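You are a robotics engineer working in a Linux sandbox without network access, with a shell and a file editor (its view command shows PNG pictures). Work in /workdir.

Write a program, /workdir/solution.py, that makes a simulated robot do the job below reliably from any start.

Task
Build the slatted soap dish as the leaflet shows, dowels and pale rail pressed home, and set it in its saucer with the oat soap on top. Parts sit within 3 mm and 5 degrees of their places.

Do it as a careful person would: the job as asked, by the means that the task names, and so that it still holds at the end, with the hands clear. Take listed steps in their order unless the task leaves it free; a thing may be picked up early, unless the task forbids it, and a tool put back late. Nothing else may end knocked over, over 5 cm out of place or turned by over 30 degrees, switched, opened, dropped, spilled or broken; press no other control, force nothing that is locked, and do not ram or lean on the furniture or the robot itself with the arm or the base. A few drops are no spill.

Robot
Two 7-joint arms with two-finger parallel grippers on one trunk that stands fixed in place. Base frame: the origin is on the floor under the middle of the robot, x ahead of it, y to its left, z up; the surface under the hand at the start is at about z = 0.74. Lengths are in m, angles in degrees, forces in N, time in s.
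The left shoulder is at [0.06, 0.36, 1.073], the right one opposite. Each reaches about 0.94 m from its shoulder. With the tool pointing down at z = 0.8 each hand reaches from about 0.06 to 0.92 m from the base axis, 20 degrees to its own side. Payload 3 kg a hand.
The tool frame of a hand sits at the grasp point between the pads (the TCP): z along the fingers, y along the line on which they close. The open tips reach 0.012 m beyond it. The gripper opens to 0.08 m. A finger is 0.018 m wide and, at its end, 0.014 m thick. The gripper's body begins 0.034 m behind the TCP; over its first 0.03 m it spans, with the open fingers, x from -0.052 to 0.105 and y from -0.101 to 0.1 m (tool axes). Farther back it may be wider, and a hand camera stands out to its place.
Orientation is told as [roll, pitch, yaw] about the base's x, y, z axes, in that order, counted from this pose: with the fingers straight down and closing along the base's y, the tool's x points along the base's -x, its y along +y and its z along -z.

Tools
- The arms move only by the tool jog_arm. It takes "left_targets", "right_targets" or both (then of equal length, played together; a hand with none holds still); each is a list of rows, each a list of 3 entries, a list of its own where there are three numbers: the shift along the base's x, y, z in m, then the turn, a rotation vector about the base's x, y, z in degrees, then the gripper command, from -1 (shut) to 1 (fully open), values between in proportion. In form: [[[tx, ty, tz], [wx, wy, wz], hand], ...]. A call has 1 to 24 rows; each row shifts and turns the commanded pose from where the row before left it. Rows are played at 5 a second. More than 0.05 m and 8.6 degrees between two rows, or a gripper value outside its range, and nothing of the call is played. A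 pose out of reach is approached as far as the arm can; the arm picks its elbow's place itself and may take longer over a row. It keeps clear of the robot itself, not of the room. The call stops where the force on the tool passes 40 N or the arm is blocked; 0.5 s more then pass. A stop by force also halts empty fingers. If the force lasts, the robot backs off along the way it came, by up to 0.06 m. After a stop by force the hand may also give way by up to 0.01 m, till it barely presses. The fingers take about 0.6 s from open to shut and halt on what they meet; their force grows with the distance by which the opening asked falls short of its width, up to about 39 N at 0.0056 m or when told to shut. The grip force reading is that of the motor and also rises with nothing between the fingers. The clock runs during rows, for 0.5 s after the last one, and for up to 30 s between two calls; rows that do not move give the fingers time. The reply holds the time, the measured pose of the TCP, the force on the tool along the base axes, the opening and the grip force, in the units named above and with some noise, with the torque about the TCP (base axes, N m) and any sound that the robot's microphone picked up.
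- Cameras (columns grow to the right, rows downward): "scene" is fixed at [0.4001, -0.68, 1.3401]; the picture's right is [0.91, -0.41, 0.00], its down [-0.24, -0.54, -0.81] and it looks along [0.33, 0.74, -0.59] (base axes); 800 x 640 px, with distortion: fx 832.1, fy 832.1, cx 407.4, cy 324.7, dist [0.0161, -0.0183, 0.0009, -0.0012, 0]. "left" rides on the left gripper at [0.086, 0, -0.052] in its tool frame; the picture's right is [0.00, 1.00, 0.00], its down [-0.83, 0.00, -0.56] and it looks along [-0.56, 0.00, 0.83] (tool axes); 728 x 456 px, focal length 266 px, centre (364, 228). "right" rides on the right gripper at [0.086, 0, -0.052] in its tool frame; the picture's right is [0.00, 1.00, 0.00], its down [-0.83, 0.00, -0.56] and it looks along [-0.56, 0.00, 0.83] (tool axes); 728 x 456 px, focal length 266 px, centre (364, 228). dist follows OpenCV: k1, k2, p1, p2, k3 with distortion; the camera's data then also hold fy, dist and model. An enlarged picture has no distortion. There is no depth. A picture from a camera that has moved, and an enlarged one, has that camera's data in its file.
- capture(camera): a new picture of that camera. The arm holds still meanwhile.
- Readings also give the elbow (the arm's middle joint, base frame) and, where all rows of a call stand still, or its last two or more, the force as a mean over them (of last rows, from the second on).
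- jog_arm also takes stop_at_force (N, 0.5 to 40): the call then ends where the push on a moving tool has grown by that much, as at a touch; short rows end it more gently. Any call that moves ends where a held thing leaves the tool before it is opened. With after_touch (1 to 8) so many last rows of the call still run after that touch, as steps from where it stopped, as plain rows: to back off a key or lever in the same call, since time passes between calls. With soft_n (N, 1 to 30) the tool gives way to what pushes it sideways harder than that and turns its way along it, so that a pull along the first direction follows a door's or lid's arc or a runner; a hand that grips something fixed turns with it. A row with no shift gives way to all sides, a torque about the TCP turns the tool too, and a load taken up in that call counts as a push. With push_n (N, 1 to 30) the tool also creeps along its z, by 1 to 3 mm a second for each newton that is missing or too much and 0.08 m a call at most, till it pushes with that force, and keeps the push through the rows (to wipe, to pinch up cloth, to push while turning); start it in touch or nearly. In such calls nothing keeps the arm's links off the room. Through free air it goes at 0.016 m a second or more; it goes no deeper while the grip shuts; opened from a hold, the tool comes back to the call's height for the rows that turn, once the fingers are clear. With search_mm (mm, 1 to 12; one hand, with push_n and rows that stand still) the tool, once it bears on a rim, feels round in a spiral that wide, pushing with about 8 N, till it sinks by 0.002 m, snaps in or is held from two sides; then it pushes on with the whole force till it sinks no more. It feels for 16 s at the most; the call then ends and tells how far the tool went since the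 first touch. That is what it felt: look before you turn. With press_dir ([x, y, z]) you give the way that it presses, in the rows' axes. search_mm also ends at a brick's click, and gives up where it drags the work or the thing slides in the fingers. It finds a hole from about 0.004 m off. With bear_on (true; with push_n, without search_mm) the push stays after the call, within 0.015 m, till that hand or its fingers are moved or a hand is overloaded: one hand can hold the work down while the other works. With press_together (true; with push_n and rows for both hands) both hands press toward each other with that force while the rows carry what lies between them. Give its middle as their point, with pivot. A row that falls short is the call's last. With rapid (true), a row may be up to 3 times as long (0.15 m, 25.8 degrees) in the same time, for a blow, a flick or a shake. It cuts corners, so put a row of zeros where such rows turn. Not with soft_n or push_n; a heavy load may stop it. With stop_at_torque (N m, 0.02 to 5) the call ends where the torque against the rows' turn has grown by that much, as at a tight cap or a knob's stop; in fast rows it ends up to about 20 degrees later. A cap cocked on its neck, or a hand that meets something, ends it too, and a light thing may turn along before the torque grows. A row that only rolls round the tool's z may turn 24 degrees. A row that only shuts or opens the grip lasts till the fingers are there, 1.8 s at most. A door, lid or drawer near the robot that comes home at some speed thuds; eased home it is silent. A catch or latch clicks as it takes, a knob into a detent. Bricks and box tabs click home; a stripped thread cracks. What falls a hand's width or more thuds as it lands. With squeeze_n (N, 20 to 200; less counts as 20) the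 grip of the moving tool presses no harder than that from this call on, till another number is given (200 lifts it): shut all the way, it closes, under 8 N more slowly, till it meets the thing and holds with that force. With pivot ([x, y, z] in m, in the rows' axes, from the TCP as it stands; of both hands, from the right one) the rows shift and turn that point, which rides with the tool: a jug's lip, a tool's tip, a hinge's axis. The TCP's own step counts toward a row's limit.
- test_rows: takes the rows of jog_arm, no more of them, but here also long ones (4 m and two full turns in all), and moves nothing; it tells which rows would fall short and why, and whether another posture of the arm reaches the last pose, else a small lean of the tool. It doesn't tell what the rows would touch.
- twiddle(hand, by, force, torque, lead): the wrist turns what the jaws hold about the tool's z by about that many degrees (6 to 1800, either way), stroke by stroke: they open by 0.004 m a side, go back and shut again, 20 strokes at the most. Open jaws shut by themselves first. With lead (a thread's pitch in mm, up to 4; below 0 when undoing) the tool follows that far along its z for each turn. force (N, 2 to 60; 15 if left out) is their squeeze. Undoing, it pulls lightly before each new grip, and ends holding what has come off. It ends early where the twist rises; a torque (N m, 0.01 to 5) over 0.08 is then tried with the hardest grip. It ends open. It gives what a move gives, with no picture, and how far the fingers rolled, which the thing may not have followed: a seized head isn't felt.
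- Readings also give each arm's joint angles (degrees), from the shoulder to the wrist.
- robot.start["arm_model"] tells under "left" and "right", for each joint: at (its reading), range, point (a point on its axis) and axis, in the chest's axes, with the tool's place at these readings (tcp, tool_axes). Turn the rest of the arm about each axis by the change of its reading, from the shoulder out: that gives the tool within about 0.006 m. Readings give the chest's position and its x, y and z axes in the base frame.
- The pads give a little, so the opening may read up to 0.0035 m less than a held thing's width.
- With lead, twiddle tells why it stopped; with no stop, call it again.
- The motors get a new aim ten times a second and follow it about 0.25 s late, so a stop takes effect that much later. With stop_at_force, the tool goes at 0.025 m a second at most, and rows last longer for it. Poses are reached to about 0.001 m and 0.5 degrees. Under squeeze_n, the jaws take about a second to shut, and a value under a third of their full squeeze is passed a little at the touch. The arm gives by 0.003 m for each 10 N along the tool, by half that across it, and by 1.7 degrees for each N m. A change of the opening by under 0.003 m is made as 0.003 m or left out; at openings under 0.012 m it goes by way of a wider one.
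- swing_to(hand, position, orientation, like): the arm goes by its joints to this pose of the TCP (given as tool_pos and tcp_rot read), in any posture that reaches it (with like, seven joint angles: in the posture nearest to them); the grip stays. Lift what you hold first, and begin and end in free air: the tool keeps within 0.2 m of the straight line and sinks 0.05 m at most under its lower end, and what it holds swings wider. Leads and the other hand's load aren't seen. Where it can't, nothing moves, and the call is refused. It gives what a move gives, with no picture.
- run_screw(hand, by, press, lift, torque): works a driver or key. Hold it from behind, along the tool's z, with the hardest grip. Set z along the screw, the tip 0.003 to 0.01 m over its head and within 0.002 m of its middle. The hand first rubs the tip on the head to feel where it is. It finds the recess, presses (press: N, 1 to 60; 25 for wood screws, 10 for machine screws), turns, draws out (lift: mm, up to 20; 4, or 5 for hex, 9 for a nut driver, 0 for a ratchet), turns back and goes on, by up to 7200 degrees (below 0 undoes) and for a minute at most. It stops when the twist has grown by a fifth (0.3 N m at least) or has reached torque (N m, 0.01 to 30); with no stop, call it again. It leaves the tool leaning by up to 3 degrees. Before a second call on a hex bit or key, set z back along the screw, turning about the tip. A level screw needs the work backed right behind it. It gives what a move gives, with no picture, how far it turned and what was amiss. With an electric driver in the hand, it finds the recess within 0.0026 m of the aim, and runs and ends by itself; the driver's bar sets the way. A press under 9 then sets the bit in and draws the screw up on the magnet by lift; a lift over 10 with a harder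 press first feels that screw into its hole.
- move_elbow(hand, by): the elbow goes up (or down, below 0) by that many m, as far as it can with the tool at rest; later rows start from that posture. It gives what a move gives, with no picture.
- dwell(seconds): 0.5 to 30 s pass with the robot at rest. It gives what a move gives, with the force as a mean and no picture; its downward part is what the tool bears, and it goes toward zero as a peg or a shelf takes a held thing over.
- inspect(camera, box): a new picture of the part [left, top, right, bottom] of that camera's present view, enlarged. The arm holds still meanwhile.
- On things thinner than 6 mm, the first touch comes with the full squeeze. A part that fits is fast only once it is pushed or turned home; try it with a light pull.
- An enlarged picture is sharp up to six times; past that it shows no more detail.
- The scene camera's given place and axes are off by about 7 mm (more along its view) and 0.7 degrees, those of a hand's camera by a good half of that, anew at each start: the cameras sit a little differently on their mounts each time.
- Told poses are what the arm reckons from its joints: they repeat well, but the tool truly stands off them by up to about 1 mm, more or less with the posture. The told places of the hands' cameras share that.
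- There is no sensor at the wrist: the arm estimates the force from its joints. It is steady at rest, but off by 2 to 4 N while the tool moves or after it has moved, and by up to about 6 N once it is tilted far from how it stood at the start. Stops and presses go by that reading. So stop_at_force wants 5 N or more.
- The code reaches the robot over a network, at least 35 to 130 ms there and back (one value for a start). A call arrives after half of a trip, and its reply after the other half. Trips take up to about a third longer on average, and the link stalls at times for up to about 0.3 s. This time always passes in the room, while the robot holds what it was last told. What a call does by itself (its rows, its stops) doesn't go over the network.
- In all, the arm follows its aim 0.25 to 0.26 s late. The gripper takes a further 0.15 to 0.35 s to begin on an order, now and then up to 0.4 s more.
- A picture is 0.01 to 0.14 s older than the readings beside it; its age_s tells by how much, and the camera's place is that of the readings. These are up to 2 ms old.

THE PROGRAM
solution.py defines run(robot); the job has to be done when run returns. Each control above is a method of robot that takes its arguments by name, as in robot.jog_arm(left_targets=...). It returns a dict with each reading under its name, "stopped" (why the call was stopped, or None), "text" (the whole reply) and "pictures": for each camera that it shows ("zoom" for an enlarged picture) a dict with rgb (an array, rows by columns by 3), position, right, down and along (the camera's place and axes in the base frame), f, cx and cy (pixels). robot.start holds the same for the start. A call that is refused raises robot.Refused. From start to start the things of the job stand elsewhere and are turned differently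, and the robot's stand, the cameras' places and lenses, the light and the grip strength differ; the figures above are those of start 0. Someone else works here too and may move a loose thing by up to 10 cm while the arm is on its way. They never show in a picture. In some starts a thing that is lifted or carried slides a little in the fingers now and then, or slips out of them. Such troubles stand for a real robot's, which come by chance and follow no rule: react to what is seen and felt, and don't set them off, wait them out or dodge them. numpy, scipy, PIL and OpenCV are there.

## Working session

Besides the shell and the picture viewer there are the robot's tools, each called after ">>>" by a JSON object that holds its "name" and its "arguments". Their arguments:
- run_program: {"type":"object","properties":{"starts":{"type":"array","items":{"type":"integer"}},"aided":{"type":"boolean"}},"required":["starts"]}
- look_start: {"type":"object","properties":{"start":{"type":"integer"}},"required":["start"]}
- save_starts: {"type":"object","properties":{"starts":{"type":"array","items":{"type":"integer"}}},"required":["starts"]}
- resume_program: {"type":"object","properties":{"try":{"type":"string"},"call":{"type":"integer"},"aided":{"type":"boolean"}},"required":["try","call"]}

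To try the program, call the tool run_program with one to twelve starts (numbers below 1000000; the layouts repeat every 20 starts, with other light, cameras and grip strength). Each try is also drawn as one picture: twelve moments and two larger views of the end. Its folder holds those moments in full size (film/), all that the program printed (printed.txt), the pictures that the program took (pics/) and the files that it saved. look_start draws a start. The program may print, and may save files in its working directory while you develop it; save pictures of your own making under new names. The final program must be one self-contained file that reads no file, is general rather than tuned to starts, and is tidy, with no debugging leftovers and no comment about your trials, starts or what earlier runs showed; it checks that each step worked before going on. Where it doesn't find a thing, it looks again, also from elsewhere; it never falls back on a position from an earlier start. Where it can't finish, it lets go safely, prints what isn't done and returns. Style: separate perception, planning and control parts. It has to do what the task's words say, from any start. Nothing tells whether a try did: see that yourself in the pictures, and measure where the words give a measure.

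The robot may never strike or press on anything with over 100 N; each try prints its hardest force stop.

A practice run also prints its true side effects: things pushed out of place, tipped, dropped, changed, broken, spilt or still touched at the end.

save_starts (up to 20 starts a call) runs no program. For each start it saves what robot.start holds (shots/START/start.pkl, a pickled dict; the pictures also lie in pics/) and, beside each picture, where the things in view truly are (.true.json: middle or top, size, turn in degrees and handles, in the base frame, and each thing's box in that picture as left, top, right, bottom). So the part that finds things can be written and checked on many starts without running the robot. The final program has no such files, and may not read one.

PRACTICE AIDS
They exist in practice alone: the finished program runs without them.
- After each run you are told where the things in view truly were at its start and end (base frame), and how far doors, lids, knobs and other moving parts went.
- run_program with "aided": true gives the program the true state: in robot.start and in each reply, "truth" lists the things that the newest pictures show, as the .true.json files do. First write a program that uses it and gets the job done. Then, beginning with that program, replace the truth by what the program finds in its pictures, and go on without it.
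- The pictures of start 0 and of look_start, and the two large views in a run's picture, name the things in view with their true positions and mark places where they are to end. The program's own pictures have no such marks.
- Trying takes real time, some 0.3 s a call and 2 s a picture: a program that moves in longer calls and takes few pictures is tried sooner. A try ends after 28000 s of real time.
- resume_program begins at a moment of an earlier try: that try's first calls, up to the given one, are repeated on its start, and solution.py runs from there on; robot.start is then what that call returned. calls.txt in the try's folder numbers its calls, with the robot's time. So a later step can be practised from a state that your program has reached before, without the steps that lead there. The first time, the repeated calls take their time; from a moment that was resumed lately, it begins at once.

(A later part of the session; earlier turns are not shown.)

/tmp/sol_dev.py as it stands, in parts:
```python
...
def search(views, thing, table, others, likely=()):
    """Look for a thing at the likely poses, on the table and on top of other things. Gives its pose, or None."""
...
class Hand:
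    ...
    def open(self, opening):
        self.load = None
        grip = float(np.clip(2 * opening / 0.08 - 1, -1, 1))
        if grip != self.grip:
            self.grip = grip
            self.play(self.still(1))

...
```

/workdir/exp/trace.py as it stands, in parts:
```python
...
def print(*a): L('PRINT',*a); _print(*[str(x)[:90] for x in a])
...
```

```bash
cd /workdir && python3 - <<'E'
import glob,re,numpy as np
from collections import Counter
Z=[]
for f in sorted(glob.glob('runs/0[12]*/trace.txt')):
    if int(f[5:8])<19 or '024_start8' in f: continue
    L=open(f).read().split('\n'); last=None; row=[]
    for l in L:
        if 'in hand' in l: last=re.search(r'in hand (.*) v ',l).group(1)
        if ' take ' in l: last=None
        if '  press ' in l and last=='dowel':
            p=[(float(a),float(b)) for a,b in re.findall(r'(-?[\d.]+):(-?\d+)\(',l)]
            if p[0][0]<8: continue
            z=next((a for a,b in p if b-p[0][1]>=6),None)
            row.append(f"{z}{'!' if p[-1][0]>7.3 else ''}"); Z.append(z)
    print(f[5:-10],' '.join(row))
print(len(Z),np.percentile([z for z in Z if z],[1,10,50,90,99]))
E
```

```text
019_start1 6.1 6.3 6.4 5.7 6.2 6.5
019_start2 6.3 6.4 9.0! 6.3 6.1 6.1 6.5
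019_start3 6.0 5.9 6.1 6.1 7.0 6.6
019_start5 5.8 6.2 5.5 6.6 6.9 5.9
020_start11 5.6 6.1 6.1 5.7 6.3 5.8
020_start3 6.0 6.0 6.3 6.3 6.4 6.4
021_start10 6.5 6.2 9.1! 5.2 5.8 6.2 5.6
021_start12 6.3 6.0 5.1 6.4 6.5 6.0
021_start13 6.4 6.1 5.9 6.3 5.9 5.7
021_start14 6.1 6.3 5.9 6.4 6.1 5.9
021_start15 5.8 6.1 6.2 6.2 6.6 6.6
021_start16 5.5 6.7 5.8 6.4 4.9 5.8
021_start17 6.4 6.6 6.0 6.4 7.0 6.3
021_start18 5.9 6.9 6.8 6.2 6.5 6.5
021_start19 6.0 5.9 6.3 6.6 5.6 6.4
021_start7 6.8 6.1 6.7 6.6 5.8 5.9
021_start9 6.4 6.4 8.6! 6.1 8.0! 7.9! 7.1 5.7 6.5
022_start12 5.7 6.5 5.9 6.6 6.1 6.3
022_start4 7.0
022_start6 5.9 6.2 5.9 5.6 6.0 6.1
022_start9 6.1
024_start0 6.1 6.3 5.3 6.8 5.7 5.6
024_start4 7.0 6.7 6.8 5.5 6.7 7.6
024_start9 6.3
025_start0 6.2 6.0 5.9 6.7 6.9 5.8
025_start13 6.2 8.6! 6.0 5.3 6.4 6.2 6.8
025_start3 5.2 5.3 6.2 6.0 6.3 5.9
025_start4 9.4! 6.9 6.4 6.5 7.5 6.5 6.7
025_start8 6.4 6.3 6.3 6.6 5.4 6.2
025_start9 6.3 6.7 9.0! 6.2 6.1 6.4 6.3
026_start20 5.9 6.3 5.8 6.0 6.7 6.0
026_start21 6.1 6.5 5.8 6.1 6.2 6.4
026_start22 6.8 6.2 6.4 6.5 6.1 6.3
026_start23 6.5 6.1 6.2 6.5 6.4 5.8
026_start24 6.3 6.5 6.8 6.4 6.7 6.1
026_start25 6.1 7.2 9.1! 5.4 6.6 6.4 6.1
026_start26 5.1 6.0 5.9 5.8 6.9 6.0
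026_start27 6.3 6.7 6.5 5.8 6.6 6.9
026_start28 6.1 6.9 6.4 6.5 6.3 6.7
026_start29 5.9 5.8 6.1 6.3 8.9! 8.0! 7.5! 4.5 5.3
237 [5.1   5.7   6.3   6.9   9.064]
```

```bash
cd /workdir && ls && wc -l src/*.py && cat mk.sh && diff -rq src src_v3; ls runs | tail -5
```

```text
col.py
dev.py
ed.py
exp
held.py
lay.py
lean.py
mk.sh
mont.py
off.py
pics
q.py
res.py
runs
rv.py
shots
solution.py
src
src_v1
src_v2
src_v3
start0
sv.py
t.py
t1.py
t2.py
t3.py
t4.py
t5.py
t6.py
t7.py
t8.py
v
  205 src/a_geometry.py
  231 src/b_view.py
  224 src/c_find.py
  252 src/d_plan.py
  182 src/e_control.py
  633 src/f_job.py
 1727 total
#!/bin/sh
cd /workdir
if [ "$1" = final ]; then cat src/*.py > solution.py; else cat src/*.py exp/trace.py $1 > solution.py; fi
python3 -c "import ast;ast.parse(open('solution.py').read())" && (python3 -m pyflakes solution.py 2>/dev/null | head; wc -l solution.py)
026_start25
026_start26
026_start27
026_start28
026_start29
```

```bash
cd /workdir && cat src/a_geometry.py src/b_view.py
```

```text
"""Build the slatted soap dish, set it in its saucer and lay the soap on top.

The dish is built upright on the table: six dowels go into the dark rail and the pale rail is
pressed on. One hand lifts it, the other takes it over, lays it flat in the saucer, and the soap
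follows. The file has five parts: geometry, perception, planning, control and the job itself.
Lengths are in metres, angles in degrees, forces in newtons; a pose is a 4 x 4 matrix.
"""
import itertools
from collections import Counter
from dataclasses import dataclass

import cv2
import numpy as np
from scipy import ndimage
from scipy.optimize import least_squares, minimize
from scipy.spatial import ConvexHull, cKDTree
from scipy.spatial.transform import Rotation

# ======================================================================================
# Geometry: poses, the kit and the hand
# ======================================================================================

TABLE = 0.74
RAIL = np.array([0.127, 0.025, 0.015])      # x along the row of holes, z along the holes
SOAP = np.array([0.080, 0.050, 0.026])
SAUCER = np.array([0.148, 0.126, 0.013])
BLOCK = np.array([0.116, 0.076, 0.024])
SIZES = {"dark rail": RAIL, "pale rail": RAIL, "soap": SOAP, "saucer": SAUCER, "block": BLOCK}
DOWEL_RADIUS, DOWEL_LENGTH = 0.005, 0.076
HOLES = (np.arange(6) - 2.5) * 0.0195       # along a rail, from its middle
HOLE_DEPTH = 0.009
HOLE_MOUTH = 0.0073                         # a part that stands prouder than this is not yet in
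RAIL_SPACING = DOWEL_LENGTH - 2 * HOLE_DEPTH + RAIL[2]    # middle to middle, pressed home
BLOCK_SLOTS = [(x, y) for x in (-0.04, 0.0, 0.04) for y in (-0.02, 0.02)]
SLOT_FLOOR = 0.005
SAUCER_FLOOR = 0.0045
FINGERTIP = 0.012                           # how far the tips reach beyond the TCP
FINGERS_DOWN = np.diag([-1.0, 1.0, -1.0, 1.0])


def shift(x=0.0, y=0.0, z=0.0):
    pose = np.eye(4)
    pose[:3, 3] = x, y, z
    return pose


def turn(x=0.0, y=0.0, z=0.0):
    """The pose turned by this rotation vector."""
    pose = np.eye(4)
    pose[:3, :3] = Rotation.from_rotvec([x, y, z], degrees=True).as_matrix()
    return pose


def down(x, y, z, yaw):
    """A tool pose with the fingers straight down; at yaw 0 its camera looks away from the robot."""
    return shift(x, y, z) @ turn(z=yaw) @ FINGERS_DOWN


def inverse(pose):
    result = np.eye(4)
    result[:3, :3] = pose[:3, :3].T
    result[:3, 3] = -pose[:3, :3].T @ pose[:3, 3]
    return result


def apply(pose, points):
    return np.asarray(points) @ pose[:3, :3].T + pose[:3, 3]


def place(pose):
    return pose[:3, 3].copy()


def heading(vector):
    return np.degrees(np.arctan2(vector[1], vector[0]))


def wrap(angle, period=360.0):
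    return (angle + period / 2) % period - period / 2


def rotation_between(first, second):
    """Rotation vector, in base axes, that takes the first pose's axes to the second's."""
    return Rotation.from_matrix(second[:3, :3] @ first[:3, :3].T).as_rotvec(degrees=True)


def upright(pose):
    """Whether the pose's z axis is about in line with that of the frame it is given in."""
    return abs(pose[2, 2]) > 0.7


def distance(first, second):
    return float(np.linalg.norm(place(first) - place(second)))


def nudged(pose, step):
    """The pose shifted by step[:3] and turned about its origin by step[3:], in base axes."""
    return shift(*(place(pose) + step[:3])) @ turn(*step[3:6]) @ shift(*-place(pose)) @ pose


class Solid:
    """A convex piece of a thing, with the name of its colour."""

    def __init__(self, corners, colour=None):
        self.corners = np.asarray(corners, float)
        self.colour = colour
        self.planes = np.unique(ConvexHull(self.corners).equations.round(7), axis=0)
        spans = [np.linspace(low, high, int((high - low) / 0.005) + 2)
                 for low, high in zip(self.corners.min(axis=0), self.corners.max(axis=0))]
        grid = box_corners(*spans)
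        self.skin = grid[np.abs(self.gap(grid)) < 0.002]

    def gap(self, points):
        """Roughly how far each point, given in the solid's frame, lies outside it."""
        return (points @ self.planes[:, :3].T + self.planes[:, 3]).max(axis=1)

    def hides(self, eye, points, margin=0.0):
        """Which of the points the solid, grown by the margin, hides from the eye."""
        start = self.planes[:, :3] @ eye + self.planes[:, 3] - margin
        slope = (points - eye) @ self.planes[:, :3].T
        slope[np.abs(slope) < 1e-12] = 1e-12
        crossing = -start / slope
        enter = np.where(slope < 0, crossing, 0.0).max(axis=1)
        leave = np.where(slope > 0, crossing, 1.0).min(axis=1)
        return np.maximum(enter, 0.0) < np.minimum(leave, 1.0)


def box_corners(xs, ys, zs):
    return np.array(list(itertools.product(xs, ys, zs)), float)


def bevelled_box(size, bevel, colour):
    signs = box_corners((-1, 1), (-1, 1), (-1, 1))
    return Solid(np.vstack([signs * (size / 2 - bevel * (1 - axis)) for axis in np.eye(3)]), colour)


def rounded_prism(half_x, half_y, profile, colour, steps=7):
    """Rings of (corner radius, height) about the corners of a rectangle."""
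    corners = []
    for quarter, (sx, sy) in enumerate(((1, 1), (-1, 1), (-1, -1), (1, -1))):
        for angle in np.radians(90 * quarter + np.linspace(0, 90, steps)):
            corners += [(sx * half_x + r * np.cos(angle), sy * half_y + r * np.sin(angle), z)
                        for r, z in profile]
    return Solid(np.unique(np.round(corners, 7), axis=0), colour)


SOLIDS = {
    "dark rail": bevelled_box(RAIL, 0.0004, "dark"),
    "pale rail": bevelled_box(RAIL, 0.0004, "pale"),
    "soap": bevelled_box(SOAP, 0.002, "soap"),
    "block": bevelled_box(BLOCK, 0.0004, "grey"),
    "dowel": rounded_prism(0, 0, [(0.004, -0.038), (0.005, -0.037), (0.005, 0.037), (0.004, 0.038)],
                           "dowel"),
    "saucer": rounded_prism(0.065, 0.054, [(0.003, -0.0065), (0.007, -0.005), (0.009, -0.002), (0.009, 0.0045),
                                           (0.0075, 0.0065)], "teal"),
}

FINGER = [
    Solid(box_corners((-0.009, 0.009), (0.0, 0.014), (-0.008, FINGERTIP))),
    Solid(np.vstack([box_corners((-0.010, 0.010), (0.007, 0.016), (-0.006,)),
                     box_corners((-0.011, 0.011), (0.013, 0.028), (-0.036,))])),
]


class Thing:
    """A part and whatever has been fitted to it, as solids with their poses in the part's frame."""

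    def __init__(self, name, pose):
        self.name, self.pose = name, pose
        self.fitted = {}

    def pieces(self, pose=None):
        pose = self.pose if pose is None else pose
        return [(SOLIDS[self.name], pose)] + [(solid, pose @ seat) for solid, seat in self.fitted.values()]

    def skin(self, pose=None):
        return np.vstack([apply(own, solid.skin) for solid, own in self.pieces(pose)])


def laid_down(thing, pose, floor=TABLE):
    """The pose in which a thing rests on the floor with the same side up as in the given pose."""
    axis = np.abs(pose[2, :3]).argmax()
    swing, _ = Rotation.align_vectors([[0, 0, 1]], [pose[:3, axis] * np.sign(pose[2, axis])])
    level = nudged(pose, [0, 0, 0, *swing.as_rotvec(degrees=True)])
    lowest = min(apply(own, solid.corners)[:, 2].min() for solid, own in thing.pieces(level))
    return shift(z=floor - lowest) @ level


def dowel_seat(hole):
    """Where a dowel that is home in this hole stands in the dark rail's frame."""
    return shift(HOLES[hole], 0, RAIL_SPACING / 2)


def slot_seat(slot):
    """Where a dowel in this slot stands in the block's frame."""
    return shift(*BLOCK_SLOTS[slot], SLOT_FLOOR + (DOWEL_LENGTH - BLOCK[2]) / 2)


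HALF_TURNS = [np.eye(4), turn(z=180)]
PALE_SEAT = shift(z=RAIL_SPACING)
DISH_TURNS = [half @ flip for half in HALF_TURNS for flip in (np.eye(4), PALE_SEAT @ turn(x=180))]
DISH_SEATS = [shift(0, -RAIL_SPACING / 2, SAUCER_FLOOR + (RAIL[1] - SAUCER[2]) / 2) @ turn(x=-90) @ way
              for way in DISH_TURNS]                                        # in the saucer's frame
SOAP_SEATS = [way @ shift(0, -DOWEL_RADIUS - SOAP[2] / 2, RAIL_SPACING / 2) @ turn(x=90)
              for way in DISH_TURNS]                                        # in the dark rail's frame


# ======================================================================================
# Perception: pictures, outline fits and the calibration of the hand cameras
# ======================================================================================

# Colour as log ratios to the table's colour: red/green, blue/green and brightness; then spreads.
COLOURS = {
    "dark": ((0.30, -0.21, -1.15), (0.11, 0.11, 0.45)),
    "pale": ((0.14, -0.31, -0.20), (0.05, 0.09, 0.35)),
    "soap": ((0.32, -0.35, -0.25), (0.09, 0.11, 0.30)),
    "dowel": ((0.30, -0.47, -0.65), (0.08, 0.13, 0.40)),
    "teal": ((-0.31, 0.02, -0.30), (0.07, 0.06, 0.40)),
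    "grey": ((-0.02, 0.04, -1.15), (0.07, 0.08, 0.30)),
    "table": ((0.00, 0.00, -0.05), (0.05, 0.06, 0.25)),
}
ALIKE = [{"dowel", "soap"}]     # colours between which no edge can be trusted
STRESS_TINT = np.array([[0.5, 4.0, 0.0], [0.5, -4.0, -4.0], [0.5, 0.0, 4.0]], np.float32)


def finger_pieces(tool, opening):
    """Both fingers as (solid, pose) pairs."""
    return [(solid, tool @ turn(z=side) @ shift(y=opening / 2)) for side in (0, 180) for solid in FINGER]


class View:
    """A picture, the pose of its camera and the fingers that stand in front of it."""

    def __init__(self, picture, tool, opening, mount, white=None):
        axes = np.column_stack([picture[key] for key in ("right", "down", "along")])
        self.told = shift(*picture["position"])
        self.told[:3, :3] = Rotation.from_matrix(axes).as_matrix()
        self.focal = float(picture["f"])
        self.centre = np.array([picture["cx"], picture["cy"]]) - 0.5
        self.rgb = cv2.GaussianBlur(np.asarray(picture["rgb"], np.float32), (0, 0), 0.7) + 2.0
        self.tool, self.opening, self.mount = tool, opening, mount
        self.fingers = finger_pieces(tool, opening)
        self.blind = self.silhouette(self.fingers, int(0.06 * self.focal)).astype(np.float32)
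        self.white = self._table_colour(white)
        self._likeness = {}

    def camera(self, mount=None):
        mount = self.mount if mount is None else mount
        return self.told @ shift(*mount[:3]) @ turn(*mount[3:])

    def project(self, points, mount=None):
        local = apply(inverse(self.camera(mount)), points)
        return local[..., :2] / np.maximum(local[..., 2:], 1e-3) * self.focal + self.centre

    def rays(self, pixels):
        flat = (np.asarray(pixels, float) - self.centre) / self.focal
        rays = np.column_stack([flat, np.ones(len(flat))]) @ self.camera()[:3, :3].T
        return rays / np.linalg.norm(rays, axis=1, keepdims=True)

    def inside(self, pixels, border=1.0):
        """Which pixels lie in the picture and above the gripper's body at its lower edge."""
        rows, columns = self.rgb.shape[:2]
        lowest = min(rows - 1, self.centre[1] + 0.77 * self.focal)
        u, v = pixels[..., 0], pixels[..., 1]
        return (u >= border) & (u <= columns - 1 - border) & (v >= border) & (v <= lowest - border)

    def silhouette(self, pieces, margin):
        """A mask of the pixels that the pieces cover, grown by the margin in pixels."""
        mask = np.zeros(self.rgb.shape[:2], np.uint8)
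        for solid, pose in pieces:
            corners = apply(pose, solid.corners)
            if apply(inverse(self.camera()), corners)[:, 2].min() > 0.005:
                hull = cv2.convexHull(np.clip(self.project(corners), -2e4, 2e4).astype(np.float32))
                cv2.fillConvexPoly(mask, np.round(hull).astype(np.int32), 1)
        return cv2.dilate(mask, np.ones((2 * margin + 1, 2 * margin + 1), np.uint8))

    def _table_colour(self, known):
        """The colour of the bare table, taken from the bright and nearly grey pixels."""
        pixels = self.rgb[::4, ::4][self.blind[::4, ::4] == 0]
        tint = np.log(pixels[:, [0, 2]] / pixels[:, [1]])
        middle, reach = (np.array([0.03, -0.07]), 0.2) if known is None else (
            np.log(known[[0, 2]] / known[1]), 0.08)
        plain = (np.linalg.norm(tint - middle, axis=1) < reach) & (
            pixels[:, 1] > 0.55 * np.percentile(pixels[:, 1], 95))
        if plain.mean() < 0.1 and known is not None:
            return known
        return np.median(pixels[plain] if plain.any() else pixels, axis=0)

    def tones(self, rgb):
        logs = np.log(rgb / self.white)
        return np.stack([logs[..., 0] - logs[..., 1], logs[..., 2] - logs[..., 1], logs[..., 1]], axis=-1)

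    def likeness(self, colour):
        """For each pixel, from 0 to 1, how well it matches that colour and no other much better."""
        if not self._likeness:
            tones = self.tones(self.rgb)
            misfits = {name: (((tones - np.float32(mean)) / np.float32(spread)) ** 2).sum(axis=-1)
                       for name, (mean, spread) in COLOURS.items()}
            costs = {name: misfits[name] + 2 * float(np.log(spread).sum()) for name, (_, spread) in COLOURS.items()}
            least = np.min(list(costs.values()), axis=0)
            self._likeness = {name: np.clip((14 - misfits[name]) / 8, 0, 1)
                              * np.clip((7 + least - costs[name]) / 4, 0, 1) for name in COLOURS}
        return self._likeness[colour]


def sample(image, pixels):
    """The image's values at a two-dimensional array of (column, row) places."""
    pixels = np.clip(pixels, -10, 1e4).astype(np.float32)
    return cv2.remap(image, pixels[..., 0], pixels[..., 1], cv2.INTER_LINEAR, borderMode=cv2.BORDER_REPLICATE)


def outline(view, solid, pose, count=140):
    """Points on a solid's outline as seen in the view (own frame), with their outward normals."""
    corners = apply(pose, solid.corners)
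    if apply(inverse(view.camera()), corners)[:, 2].min() < 0.01:
        return np.zeros((0, 3)), np.zeros((0, 2))
    pixels = view.project(corners)
    ring = ConvexHull(pixels).vertices
    following = np.roll(ring, -1)
    sides = pixels[following] - pixels[ring]
    lengths = np.linalg.norm(sides, axis=1)
    shares = np.sqrt(lengths) * np.minimum(1.0, lengths / 2.0)
    ends = np.cumsum(shares)
    marks = (np.arange(count) + 0.5) / count * ends[-1]
    side = np.searchsorted(ends, marks)
    along = (0.1 + 0.8 * (1 - (ends[side] - marks) / shares[side]))[:, None]
    points = solid.corners[ring[side]] * (1 - along) + solid.corners[following[side]] * along
    return points, np.column_stack([sides[side, 1], -sides[side, 0]]) / lengths[side, None]


def in_sight(view, points, colour, others):
    """Which outline points are neither hidden nor seen against something of a like colour."""
    eye = place(view.camera())
    free = view.inside(view.project(points), 3.0)
    for solid, pose in view.fingers + others:
        back = inverse(pose)
        own_eye, own_points = apply(back, eye), apply(back, points)
        alike = solid.colour == colour or {solid.colour, colour} in ALIKE
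        if alike:
            own_points = own_eye + 5 * (own_points - own_eye)
        if alike or solid.colour is None:
            free &= ~solid.hides(own_eye, own_points, 0.0012)
        else:
            free &= ~solid.hides(own_eye, own_points + 0.03 * (own_eye - own_points), 0.0006)
    return free


def find_edges(view, pixels, normals, reach, colour):
    """Offsets along the normals at which the colour ends, and which of them are clear edges."""
    steps = np.arange(-np.ceil(reach) - 4, np.ceil(reach) + 4.1, 0.5)
    grid = pixels[:, None] + steps[None, :, None] * normals[:, None]
    tangents = np.column_stack([-normals[:, 1], normals[:, 0]])[:, None]
    profile = np.mean([sample(view.rgb, grid + k * tangents) for k in (-1.2, 0.0, 1.2)], axis=0)
    mean, spread = COLOURS[colour]
    misfit = np.linalg.norm((view.tones(profile) - mean) / spread, axis=-1)
    within, beyond = np.roll(misfit, 5, axis=1), np.roll(misfit, -5, axis=1)
    ending = np.clip((5.0 - within) / 2.5, 0, 1) * np.clip((beyond - within) / 2.5, 0, 1)
    slope = ndimage.gaussian_filter1d(profile / view.white, 1.0, axis=1, order=1) @ STRESS_TINT
    change = np.linalg.norm(slope, axis=-1) / (profile / view.white).mean(axis=(1, 2))[:, None]
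    peak = (change >= np.roll(change, 1, axis=1)) & (change >= np.roll(change, -1, axis=1))
    score = ending * np.sqrt(change) * peak * (np.abs(steps) <= reach)
    best = (score * (1 - 0.4 * np.abs(steps) / reach)).argmax(axis=1).clip(1, len(steps) - 2)
    rows = np.arange(len(pixels))
    before, at, after = (change[rows, best + k] for k in (-1, 0, 1))
    offsets = steps[best] + 0.25 * (before - after) / np.minimum(before - 2 * at + after, -1e-9)
    clear = (score[rows, best] > 0) & (ending[rows, best] > 0.2) & (at > 0.008)
    return offsets, clear & view.inside(pixels + offsets[:, None] * normals, 2.0)


@dataclass
class Fit:
    """Fitted values, and for each piece how much of its outline was in sight and what share of that matched."""
    values: np.ndarray
    support: np.ndarray
    seen: np.ndarray

    @property
    def quality(self):
        return float((self.support * self.seen).sum() / max(self.seen.sum(), 1e-9))


def fit_outlines(views, model, prior, reaches, others=(), mount=lambda values: None):
    """Find the values for which model(values, view), a list of (solid, pose), matches the views.

    The values start at zero and are held there by the prior, a spread for each. Edges are sought
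    within each of the reaches in turn. With mount, the camera's seat is taken from the values too.
    One more value is fitted along with them: the pixels by which blur swells all outlines.
    """
    prior = np.append(prior, 0.5)
    values = np.zeros(len(prior))

    def gather(reach):
        terms = []
        for view in views:
            if mount(values) is not None:
                view.mount = mount(values)
            pieces = model(values, view)
            for index, (solid, pose) in enumerate(pieces):
                points, normals = outline(view, solid, pose)
                if len(points):
                    rest = pieces[:index] + pieces[index + 1:] + list(others)
                    free = in_sight(view, apply(pose, points), solid.colour, rest)
                    points, normals = points[free], normals[free]
                if len(points):
                    world = apply(pose, points)
                    size = apply(inverse(view.camera()), world)[:, 2].mean() / view.focal
                    pixels = view.project(world)
                    offsets, clear = find_edges(view, pixels, normals, max(reach / size, 2.0), solid.colour)
                    targets = pixels + offsets[:, None] * normals
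                    noise = np.hypot(0.25, 0.00008 / size)
                    terms.append((view, index, points[clear], normals[clear], targets[clear], noise, len(points)))
        return terms

    def misses(guess, terms):
        poses = {id(view): model(guess, view) for view in views}
        return [(((view.project(apply(poses[id(view)][index][1], points), mount(guess)) - targets) * normals)
                 .sum(axis=1) + guess[-1]) / noise for view, index, points, normals, targets, noise, _ in terms]

    terms = []
    for reach in reaches:
        terms = gather(reach)
        if not terms:
            break
        width = max(1.5, reach / 0.0006)

        def residuals(scaled):
            errors = np.concatenate(misses(scaled * prior, terms))
            robust = np.sign(errors) * width * np.sqrt(np.log1p((errors / width) ** 2))
            return np.concatenate([robust / 3.0, scaled])

        values = least_squares(residuals, values / prior, x_scale="jac", max_nfev=12).x * prior
    good, seen = np.zeros((2, len(model(values, views[0]))))
    for term, errors in zip(terms, misses(values, terms)):
        good[term[1]] += np.count_nonzero(np.abs(errors) < 3.0)
        seen[term[1]] += term[6]
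    return Fit(values[:-1], good / np.maximum(seen, 1), seen / 140)
```

```bash
cd /workdir && cat src/c_find.py src/d_plan.py
```

```text
# ======================================================================================
# Perception: finding the parts, the leaflet and the clutter on the table
# ======================================================================================

CELL = 0.002
MAP = np.mgrid[0.26:0.90:CELL, -0.62:0.46:CELL].transpose(1, 2, 0)


def at_height(cells, height):
    return np.dstack([cells, np.full(cells.shape[:2], TABLE + height)])


def seen_at(view, image, points):
    """The image's values where a grid of points appears in the view; NaN where it is not seen."""
    pixels = view.project(points)
    return np.where(view.inside(pixels) & (sample(view.blind, pixels) == 0), sample(image, pixels), np.nan)


def mean_of_seen(layers):
    return (np.nansum(layers, axis=0) / np.maximum(np.isfinite(layers).sum(axis=0), 1)).astype(np.float32)


def footprints(views, colour, heights):
    """How well each cell of the map shows the colour at all of these heights."""
    return mean_of_seen([np.min([seen_at(view, view.likeness(colour), at_height(MAP, height))
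                                 for height in heights], axis=0) for view in views])


def find_table(views):
    """For each cell of the map, how far it lies inside the table's near and left edges."""
    plain = footprints(views, "table", [0.0]) > 0.5
    near = int(np.argmax(plain[:, :int(0.7 / CELL)].mean(axis=1) > 0.5))
    left = np.flatnonzero(plain[near:near + int(0.08 / CELL)].mean(axis=0) > 0.6).max(initial=0)
    return np.minimum(MAP[..., 0] - MAP[near, 0, 0], MAP[0, left, 1] - MAP[..., 1])


def rectangles(image, length, width, allowed):
    """The best few places (score, x, y, yaw) for a bright rectangle with a dark band around it."""
    band = 0.010
    span = int(np.hypot(length / 2 + band, width / 2 + band) / CELL) + 1
    x, y = np.mgrid[-span:span + 1, -span:span + 1] * CELL
    best, best_yaw = np.full(image.shape, -1.0, np.float32), np.zeros(image.shape)
    for yaw in range(-90, 90, 4):
        c, s = np.cos(np.radians(yaw)), np.sin(np.radians(yaw))
        outside = np.maximum(np.abs(c * x + s * y) - length / 2, np.abs(c * y - s * x) - width / 2)
        inner, ring = outside < -0.001, (outside > 0.003) & (outside < band)
        score = cv2.filter2D(image, -1, (inner / inner.sum() - ring / ring.sum()).astype(np.float32))
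        best_yaw[score > best] = yaw
        best = np.maximum(best, score)
    best[~allowed] = -1.0
    for _ in range(3):
        cell = np.unravel_index(best.argmax(), best.shape)
        yield float(best[cell]), *MAP[cell], best_yaw[cell]
        best[np.linalg.norm(MAP - MAP[cell], axis=-1) < length / 2] = -1.0


def candidates(views, colour, size, table, floor=0.0):
    """Rough poses at which a box of this colour and size may lie, the likeliest first."""
    image = footprints(views, colour, (floor + 0.15 * size[2], floor + size[2])) * (table > 0)
    allowed = (table > 0.005) & (MAP[..., 1] > MAP[0, 0, 1] + 0.1)
    return [shift(x, y, TABLE + floor + size[2] / 2) @ turn(z=yaw)
            for score, x, y, yaw in rectangles(image, size[0], size[1], allowed) if score > 0.2]


def resting_ways(thing):
    """How a thing may rest: the size of its box as it stands, and its poses in that box."""
    if thing.name == "dowel":
        width = 2 * DOWEL_RADIUS
        return [((DOWEL_LENGTH, width, width), [turn(y=-90)]), ((width, width, DOWEL_LENGTH), [np.eye(4)])]
    ways = [(SIZES[thing.name], HALF_TURNS if thing.fitted else HALF_TURNS[:1])]
    if "pale rail" in thing.fitted:
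        ways.append((RAIL[[0, 2, 1]], [turn(x=90), turn(x=-90)]))
    return ways


def slid(pose, values):
    """The pose shifted along the table and turned about the vertical."""
    return nudged(pose, [values[0], values[1], 0.0, 0.0, 0.0, values[2]])


def locate(views, thing, guess, others, slack=0.003, may_tilt=False):
    """Fit a thing that rests near the guessed pose. Gives its pose and the fit."""
    def pose(values):
        return nudged(slid(guess, values), [0, 0, *values[3:6], 0]) if may_tilt else slid(guess, values)

    fit = fit_outlines(views, lambda values, view: thing.pieces(pose(values)),
                       [slack, slack, 700 * slack] + may_tilt * [slack, 8.0, 8.0],
                       [1.5 * slack] + may_tilt * [slack, 0.003] + [0.002, 0.001], others)
    return pose(fit.values), fit


def search(views, thing, table, others, likely=()):
    """Look for a thing at the likely poses, on the table and on top of other things. Gives its pose, or None."""
    def taken(pose):
        core = apply(pose, SOLIDS[thing.name].skin / 2)
        return any(solid.gap(apply(inverse(own), core)).min() < -0.002 for solid, own in others
                   if SOLIDS["saucer"] not in (solid, SOLIDS[thing.name]))

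    found, score = None, 0.45
    for floor in (0.0,) if thing.name in ("saucer", "block") else (0.0, 0.004, 0.013, 0.024):
        may_tilt = floor > 0
        guesses = list(likely) if floor < 0.01 else []
        for size, ways in resting_ways(thing):
            guesses += [pose @ way for pose in candidates(views, SOLIDS[thing.name].colour, size, table, floor)
                        for way in ways]
        for guess in guesses:
            pose, fit = locate(views, thing, guess, others, 0.005, may_tilt)
            level = laid_down(thing, pose)
            pose = level if np.abs(thing.skin(level) - thing.skin(pose)).max() < 0.003 else pose
            value = fit.quality * min(1.0, fit.seen.sum()) - 0.08 * may_tilt
            if value > score and not taken(pose):
                found, score = pose, value
        if score > 0.72:
            break
    return found


def locate_in_hand(view, thing, held, others):
    """Fit a held thing, which may have slid or tipped between the fingers. Gives its pose in the tool."""
    def attempt(guess, prior, reach):
        def pose(values):
            return shift(*values[:3]) @ turn(*values[3:6]) @ guess

        fit = fit_outlines([view], lambda values, _: thing.pieces(view.tool @ pose(values)), prior,
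                           (reach, 0.0012, 0.0007), others)
        return pose(fit.values), fit

    firm = attempt(held, [0.0008, 0.0008, 0.0003, 0.1, 0.4, 0.3], 0.003)
    if firm[1].quality > 0.93:
        return firm
    loose = max((attempt(turn(y=tip) @ shift(z=sag) @ held, [0.001, 0.001, 0.004, 0.2, 4.0, 0.3], 0.005)
                 for sag in (0, 0.007, 0.014) for tip in (0, -8, 8, -16, 16)), key=lambda result: result[1].quality)
    margin = 0.06 if loose[1].quality > 0.85 else 0.25
    return loose if loose[1].quality > firm[1].quality + margin else firm


def calibrate(views, things, shift_spread, turn_spread):
    """Fit how the camera sits on its hand, together with the poses of the things in its views."""
    start = views[0].mount.copy()

    def poses(values):
        return [slid(thing.pose, values[6 + 3 * index:]) for index, thing in enumerate(things)]

    fit = fit_outlines(views, lambda values, _: [(SOLIDS[t.name], pose) for t, pose in zip(things, poses(values))],
                       [shift_spread] * 3 + [turn_spread] * 3 + [0.004, 0.004, 2.0] * len(things),
                       (max(2 * shift_spread, 0.005), 0.004, 0.002, 0.001), mount=lambda values: start + values[:6])
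    for view in views:
        view.mount = start + fit.values[:6]
    return fit


def dowels_in_block(views, block):
    """The dowels that stand in the block's slots."""
    standing = [Thing("dowel", block.pose @ slot_seat(slot)) for slot in range(len(BLOCK_SLOTS))]
    found = []
    for dowel in standing:
        others = block.pieces() + [other.pieces()[0] for other in standing if other is not dowel]
        pose, fit = locate(views, dowel, dowel.pose, others, 0.0015)
        if fit.quality > 0.35:
            found.append(Thing("dowel", pose))
    return found


def dowel_leans(view, frame, others):
    """For each dowel of the frame, how far its top stands off along and across the rail."""
    def model(values, _):
        return [(SOLIDS["dowel"], frame.pose @ shift(x + values[3 * hole]) @ turn(*values[3 * hole + 1:][:2])
                 @ shift(z=RAIL_SPACING / 2)) for hole, x in enumerate(HOLES)]

    fit = fit_outlines([view], model, [0.0005, 1.5, 1.5] * len(HOLES), (0.005, 0.002, 0.001),
                       frame.pieces()[:1] + others)
    tops = np.array([place(inverse(frame.pose) @ pose @ shift(z=DOWEL_LENGTH / 2))
                     for _, pose in model(fit.values, view)])
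    return tops[:, :2] - np.outer(HOLES, [1, 0]), fit


def pale_gaps(view, frame, others):
    """How far the pale rail stands proud of its seat over the first and the last dowel."""
    solid, seat = frame.fitted["pale rail"]

    def model(values, _):
        return [(solid, frame.pose @ seat @ shift(values[0], 0, values[1]) @ turn(y=values[2]))]

    fit = fit_outlines([view], model, [0.001, 0.004, 3.0], (0.008, 0.003, 0.001), frame.pieces()[:-1] + others)
    return fit.values[1] - np.radians(fit.values[2]) * HOLES[[0, -1]], fit


def leaflet_points(foot, yaw, lean, across, up):
    """A grid on the leaning leaflet whose lower edge crosses y = 0 at x = foot."""
    grid = np.stack(np.meshgrid(up, across, [0.0], indexing="ij"), axis=-1)[:, :, 0]
    return apply(shift(foot, 0, TABLE) @ turn(z=yaw) @ turn(y=-lean), grid)


def find_leaflet(views, known):
    """The foot and the yaw of the plane on which the views agree about the leaflet's teal drawings."""
    inks = [cv2.GaussianBlur(view.likeness("teal") * (1 - view.silhouette(known, 2)), (0, 0), 1.5) for view in views]

    def agreement(guess):
        points = leaflet_points(*guess, np.arange(-0.45, 0.35, 0.008), np.arange(0.03, 0.30, 0.008))
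        layers = np.array([seen_at(view, ink, points) for view, ink in zip(views, inks)])
        count, mean = np.isfinite(layers).sum(axis=0), mean_of_seen(layers)
        return float((mean ** 3 * (count > 1)).sum())

    rough = np.array(max(itertools.product(np.arange(0.64, 0.95, 0.015), range(-15, 16, 5), [55.0]), key=agreement))
    simplex = np.vstack([rough, rough + np.diag([0.01, 3.0, 3.0])])
    return minimize(lambda guess: -agreement(guess), rough, method="Nelder-Mead",
                    options={"initial_simplex": simplex, "maxfev": 120}).x


def before_leaflet(foot, yaw):
    """For each cell of the map, how far it lies in front of the leaflet's foot."""
    return ([foot, 0] - MAP) @ turn(z=yaw)[:2, 0]


def find_clutter(views, known, table):
    """Points on whatever else stands on the table, taken to rise steeply from its footprint's edge."""
    bare = mean_of_seen([seen_at(view, np.maximum(view.likeness("table"), view.silhouette(known, 2)),
                                 at_height(MAP, 0.004)) for view in views])
    covered = ndimage.binary_opening((bare < 0.3) & (table > 0.008), iterations=2)
    inset = ndimage.distance_transform_edt(ndimage.binary_fill_holes(covered))[::2, ::2] * CELL
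    tops = TABLE + np.minimum(0.025 + 3.5 * inset, 0.08)
    return np.column_stack([MAP[::2, ::2][inset > 0], tops[inset > 0]])


# ======================================================================================
# Planning: reach, clearance, grasps, free spots and routes
# ======================================================================================

SHOULDER = np.array([0.06, 0.36])
WRIST_RANGE = (-190.0, 100.0)
REACH = 0.785
LEAST_ROOM = 0.003

# The hand as boxes (lower and upper corner, tool frame), drawn out backwards along its approach.
BODY = [((-0.022, -0.102, -0.4), (0.022, 0.102, -0.034)),
        ((-0.032, -0.104, -0.4), (0.032, 0.104, -0.050)),
        ((-0.053, -0.025, -0.4), (0.0, 0.025, -0.042)),
        ((0.0, -0.016, -0.4), (0.118, 0.016, -0.046)),
        ((-0.055, -0.055, -0.4), (0.055, 0.055, -0.100))]
FINGER_STEPS = [(0.015, FINGERTIP), (0.022, -0.006), (0.028, -0.021)]    # thickness, up to this z


@dataclass
class Grasp:
    """The tool's pose in a thing's frame, the width it grips and the opening it comes with."""
    tool: np.ndarray
    width: float
    opening: float


def grasps_across(width, height, places=(0.0,), spare=0.014):
    return [Grasp(down(x, 0, height, yaw), width, width + spare) for x in places for yaw in (0, 180)]


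def moved_grasps(poses, grasps):
    return [Grasp(pose @ grasp.tool, grasp.width, grasp.opening) for pose in poses for grasp in grasps]


DOWEL_GRASPS = grasps_across(2 * DOWEL_RADIUS, 0.024)
FALLEN_GRASPS = moved_grasps([turn(y=90) @ half for half in HALF_TURNS],      # the camera at the short end
                             grasps_across(2 * DOWEL_RADIUS, 0.009, (0.026, 0.017))[1::2])
RAIL_GRASPS = grasps_across(RAIL[1], 0.008)
RAIL_END_GRASPS = grasps_across(RAIL[1], 0.008, (0.0, -0.025, 0.025, -0.045, 0.045))
SOAP_GRASPS = grasps_across(SOAP[1], 0.0115, spare=0.012)
UPRIGHT_GRASPS = moved_grasps(DISH_TURNS, grasps_across(RAIL[1], RAIL_SPACING + 0.0075)[:1])
LEDGE_GRASPS = moved_grasps([way @ turn(x=90) for way in DISH_TURNS],
                            grasps_across(RAIL[2], DOWEL_RADIUS + 0.0015 + FINGERTIP))


def grasps_for(thing):
    """The grasps by which a thing, as far as it is built, can be moved about."""
    if "pale rail" in thing.fitted:
        return UPRIGHT_GRASPS + LEDGE_GRASPS
    if thing.fitted:
        return moved_grasps([dowel_seat(min(thing.fitted, key=lambda hole: abs(HOLES[hole])))], DOWEL_GRASPS)
    return {"soap": SOAP_GRASPS, "dowel": FALLEN_GRASPS}.get(thing.name, RAIL_END_GRASPS)


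class Scene:
    """What is known to be on the table."""

    def __init__(self, table, things, fixtures):
        self.table, self.things, self.fixtures = table, things, fixtures

    def named(self, name):
        return [thing for thing in self.things if thing.name == name]

    def pieces(self, *without):
        return [piece for thing in self.things if thing not in without for piece in thing.pieces()]

    def obstacles(self, *without):
        return np.vstack([self.fixtures] + [thing.skin() for thing in self.things if thing not in without])

    def inset(self, points):
        """How far the outermost of the points lies inside the table's edges."""
        cells = np.clip(np.round((points[:, :2] - MAP[0, 0]) / CELL).astype(int), 0, np.array(MAP.shape[:2]) - 1)
        return self.table[cells[:, 0], cells[:, 1]].min()


def yaw_of(tool):
    return heading(tool[:3, 1]) - 90


def from_shoulder(sign, position):
    return position[:2] - SHOULDER * [1, sign]


def wrist_angle(sign, tool):
    """Roughly the last joint's angle for this pose of the left (sign 1) or right (-1) hand."""
    return wrap(sign * (yaw_of(tool) - heading(from_shoulder(sign, place(tool)))) + 45) - 45


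def strain(sign, tool):
    """From 0 for an easy pose to 1 at the limits of the arm's reach or wrist."""
    middle, half = np.mean(WRIST_RANGE), np.ptp(WRIST_RANGE) / 2
    stretch = (np.linalg.norm(from_shoulder(sign, place(tool))) - 0.5) / (REACH - 0.5)
    return max(abs(stretch), abs(wrist_angle(sign, tool) - middle) / half)


def hand_boxes(opening, load=None):
    """The hand's boxes. A load is given by its points in the tool frame, and is left room to sag."""
    boxes = BODY + [((-0.01, low, -0.4), (0.01, low + thickness, z)) for thickness, z in FINGER_STEPS
                    for low in (opening / 2, -opening / 2 - thickness)]
    return np.array(boxes if load is None else boxes + [(load.min(axis=0), load.max(axis=0) + [0, 0, 0.015])])


def clearance(tool, boxes, obstacles):
    """The least distance between the hand's boxes and the obstacle points, 0.05 at the most."""
    local = apply(inverse(tool), obstacles)
    near = ((local > boxes[:, 0].min(axis=0) - 0.05) & (local < boxes[:, 1].max(axis=0) + 0.05)).all(axis=1)
    gaps = np.maximum(boxes[:, :1] - local[near], local[near] - boxes[:, 1:]).clip(0)
    return float(np.sqrt((gaps ** 2).sum(axis=-1).min(initial=0.05 ** 2)))


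def merit(sign, tools, opening, obstacles):
    """How well these tool poses suit a hand: higher is better, and None if one is not possible."""
    boxes, effort = hand_boxes(opening), max(strain(sign, tool) for tool in tools)
    if effort > 1 or any(tool[2, 2] > -0.6 or tool[2, 3] + (boxes * tool[2, :3]).min(axis=1).sum(axis=1).min()
                         < TABLE + 0.0005 for tool in tools):
        return None
    room = min(clearance(tool, boxes, obstacles) for tool in tools)
    return None if room < LEAST_ROOM else min(room, 0.015) / 0.015 - effort ** 4


def best(options):
    """Of (merit, choice) pairs, the choice with the highest merit; None if none is possible."""
    possible = [option for option in options if option[0] is not None]
    return max(possible, key=lambda option: option[0])[1] if possible else None


def plan_carry(pose, grasps, goals, obstacles, signs=(1, -1)):
    """The (sign, grasp) with which a hand best takes a thing from its pose to one of the goals."""
    def rate(sign, grasp, goal):
        value = merit(sign, [pose @ grasp.tool, goal @ grasp.tool], grasp.opening, obstacles)
        twist = abs(wrist_angle(sign, pose @ grasp.tool) - wrist_angle(sign, goal @ grasp.tool))
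        return None if value is None else value - twist / 600 - 10 * abs(grasp.tool[0, 3])

    return best((rate(sign, grasp, goal), (sign, grasp)) for sign in signs for grasp in grasps for goal in goals)


def can_grip(thing, obstacles):
    return plan_carry(thing.pose, grasps_for(thing), [thing.pose], obstacles) is not None


def fingertips_on(thing):
    """Tool poses, upright and leaning, that have the shut fingertips on the middle of a thing's top."""
    top = [*place(thing.pose)[:2], thing.skin()[:, 2].max()]
    for yaw, lean in itertools.product(range(0, 360, 30), ((0, 0), (25, 0), (-25, 0), (0, 25), (0, -25))):
        tool = down(0, 0, 0, yaw) @ turn(*lean)
        tips = apply(tool, box_corners((-0.009, 0.009), (-0.014, 0.014), (FINGERTIP,)))
        yield shift(*top - tips[tips[:, 2] < tips[:, 2].min() + 1e-6].mean(axis=0)) @ tool


def plan_drag(scene, thing):
    """How fingertips on a hemmed-in thing draw it to where it can be gripped: sign, tool pose and shift."""
    obstacles = scene.obstacles(thing)
    others, rim = cKDTree(obstacles[:, :2]), thing.skin()[::3]
    least = min(0.015, others.query(rim[:, :2])[0].min()) - 0.002
    holds = [(sign, tool) for sign in (1, -1) for tool in fingertips_on(thing)
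             if merit(sign, [tool], 0.0, obstacles) is not None]
    options = []
    for length, angle in itertools.product((0.04, 0.06, 0.09, 0.12), range(0, 360, 15)):
        path = [shift(*turn(z=angle)[:3, 0] * length * share) for share in np.linspace(0, 1, 5)]
        if scene.inset(apply(path[-1], rim)) > 0.015 and all(
                others.query(apply(step, rim)[:, :2])[0].min() > least for step in path):
            ease = max((merit(sign, [path[-1] @ thing.pose @ grasp.tool], grasp.opening, obstacles) or -1)
                       for sign in (1, -1) for grasp in grasps_for(thing))
            if ease > 0:
                options.append((ease - 5 * length, path))
    for _, path in sorted(options, key=lambda option: -option[0]):
        rated = [(merit(sign, [step @ tool for step in path], 0.0, obstacles), sign, tool) for sign, tool in holds]
        hold = best((value and value - 3 * tool[2, 2], (sign, tool)) for value, sign, tool in rated)
        if hold:
            return *hold, path[-1]
    return None


def free_spots(scene, thing, resting, near):
    """Poses like the resting one on the open table, those nearest to a place and least turned first."""
    others = cKDTree(scene.obstacles(thing)[:, :2])
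    moves = [(x, y, yaw) for x in np.arange(0.36, 0.74, 0.02) for y in np.arange(-0.36, 0.32, 0.02)
             for yaw in (0, -30, 30, -60, 60, 90)]
    moves.sort(key=lambda move: np.hypot(move[0] - near[0], move[1] - near[1]) + abs(move[2]) / 2000)
    outline_points = thing.skin(np.eye(4))[::7]
    for x, y, yaw in moves:
        pose = slid(resting, [x - resting[0, 3], y - resting[1, 3], yaw])
        points = apply(pose, outline_points)
        if scene.inset(points) > 0.02 and np.isinf(others.query(points[:, :2], distance_upper_bound=0.025)[0]).all():
            yield pose


def sweep(sign, start, goal, height):
    """Close-set poses, no lower than the height, from start to goal; the wrist turns the way it can."""
    wrists = [wrist_angle(sign, tool) for tool in (start, goal)]
    leans = [turn(z=-yaw_of(tool)) @ shift(*-place(tool)) @ tool for tool in (start, goal)]
    swing = rotation_between(*leans)
    count = 3 * int(max(distance(start, goal) / 0.045, abs(np.diff(wrists)[0]) / 6, np.linalg.norm(swing) / 6) + 1)
    poses = []
    for share in np.linspace(0, 1, count + 1):
        position = (1 - share) * place(start) + share * place(goal)
        yaw = heading(from_shoulder(sign, position)) + sign * np.interp(share, [0, 1], wrists)
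        poses.append(shift(*position[:2], max(position[2], height)) @ turn(z=yaw) @ turn(*share * swing) @ leans[0])
    return poses


def plan_route(sign, start, goal, boxes, obstacles, lowest):
    """Waypoints from above the start to above the goal, as low as leaves good room."""
    for height in np.arange(lowest, 1.1, 0.015):
        poses = sweep(sign, start, goal, height)
        if all(clearance(pose, boxes, obstacles) > 0.015 for pose in poses):
            break
    return poses[::3]


def parking(sign):
    return down(0.38, 0.5 * sign, 1.08, 0)


def survey_poses(sign, number):
    """Four poses from which a hand sees the whole work area; they vary from one survey to the next."""
    middle = (-0.07, -0.02, -0.12)[number % 3]
    return [down(x, middle + sign * y, z, -sign * yaw) for x, y, z, yaw in
            ((0.42, 0.05, 1.06, 0), (0.40, 0.30, 1.06, 0), (0.55, 0.29, 1.04, 90), (0.60, 0.17, 1.04, 170))]


def poses_around(sign, position, height, wrists):
    """Tool poses above a place, at several angles of the wrist, within the hand's reach."""
    offset = from_shoulder(sign, position)
    spot = position[:2] - offset * max(0.0, 1 - (REACH - 0.03) / np.linalg.norm(offset))
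    return [down(*spot, height, heading(offset) + sign * wrist) for wrist in wrists]


def meeting_pose(giver, thing):
    """The giver's tool pose for a handover: it leans the dish's face or a dowel's end toward the other hand."""
    yaw = -90 * giver if thing.name == "dowel" else 0
    return shift(0.48, 0.032 * giver, 0.929) @ turn(x=-45 * giver) @ down(0, 0, 0, yaw)


def taking_grasp(giver, dish_pose):
    """The other hand's grasp on the ledge of the lower rail of a dish that is held out to it."""
    facing = turn(x=45 * giver) @ FINGERS_DOWN
    return min(LEDGE_GRASPS, key=lambda grasp: np.linalg.norm(rotation_between(facing, dish_pose @ grasp.tool))
               + 100 * (dish_pose @ grasp.tool)[2, 3])


def corner_gap(thing, pose):
    """How far a thing would stick out of its present shape if it stood at this other pose."""
    return cKDTree(thing.skin()).query(thing.skin(pose))[0].max()


def misfit(pose, goals):
    """The distance and the angle between a pose and the nearest of the goals."""
    return min(((distance(pose, goal), float(np.linalg.norm(rotation_between(pose, goal)))) for goal in goals),
               key=lambda errors: errors[0] + errors[1] / 1000)
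```

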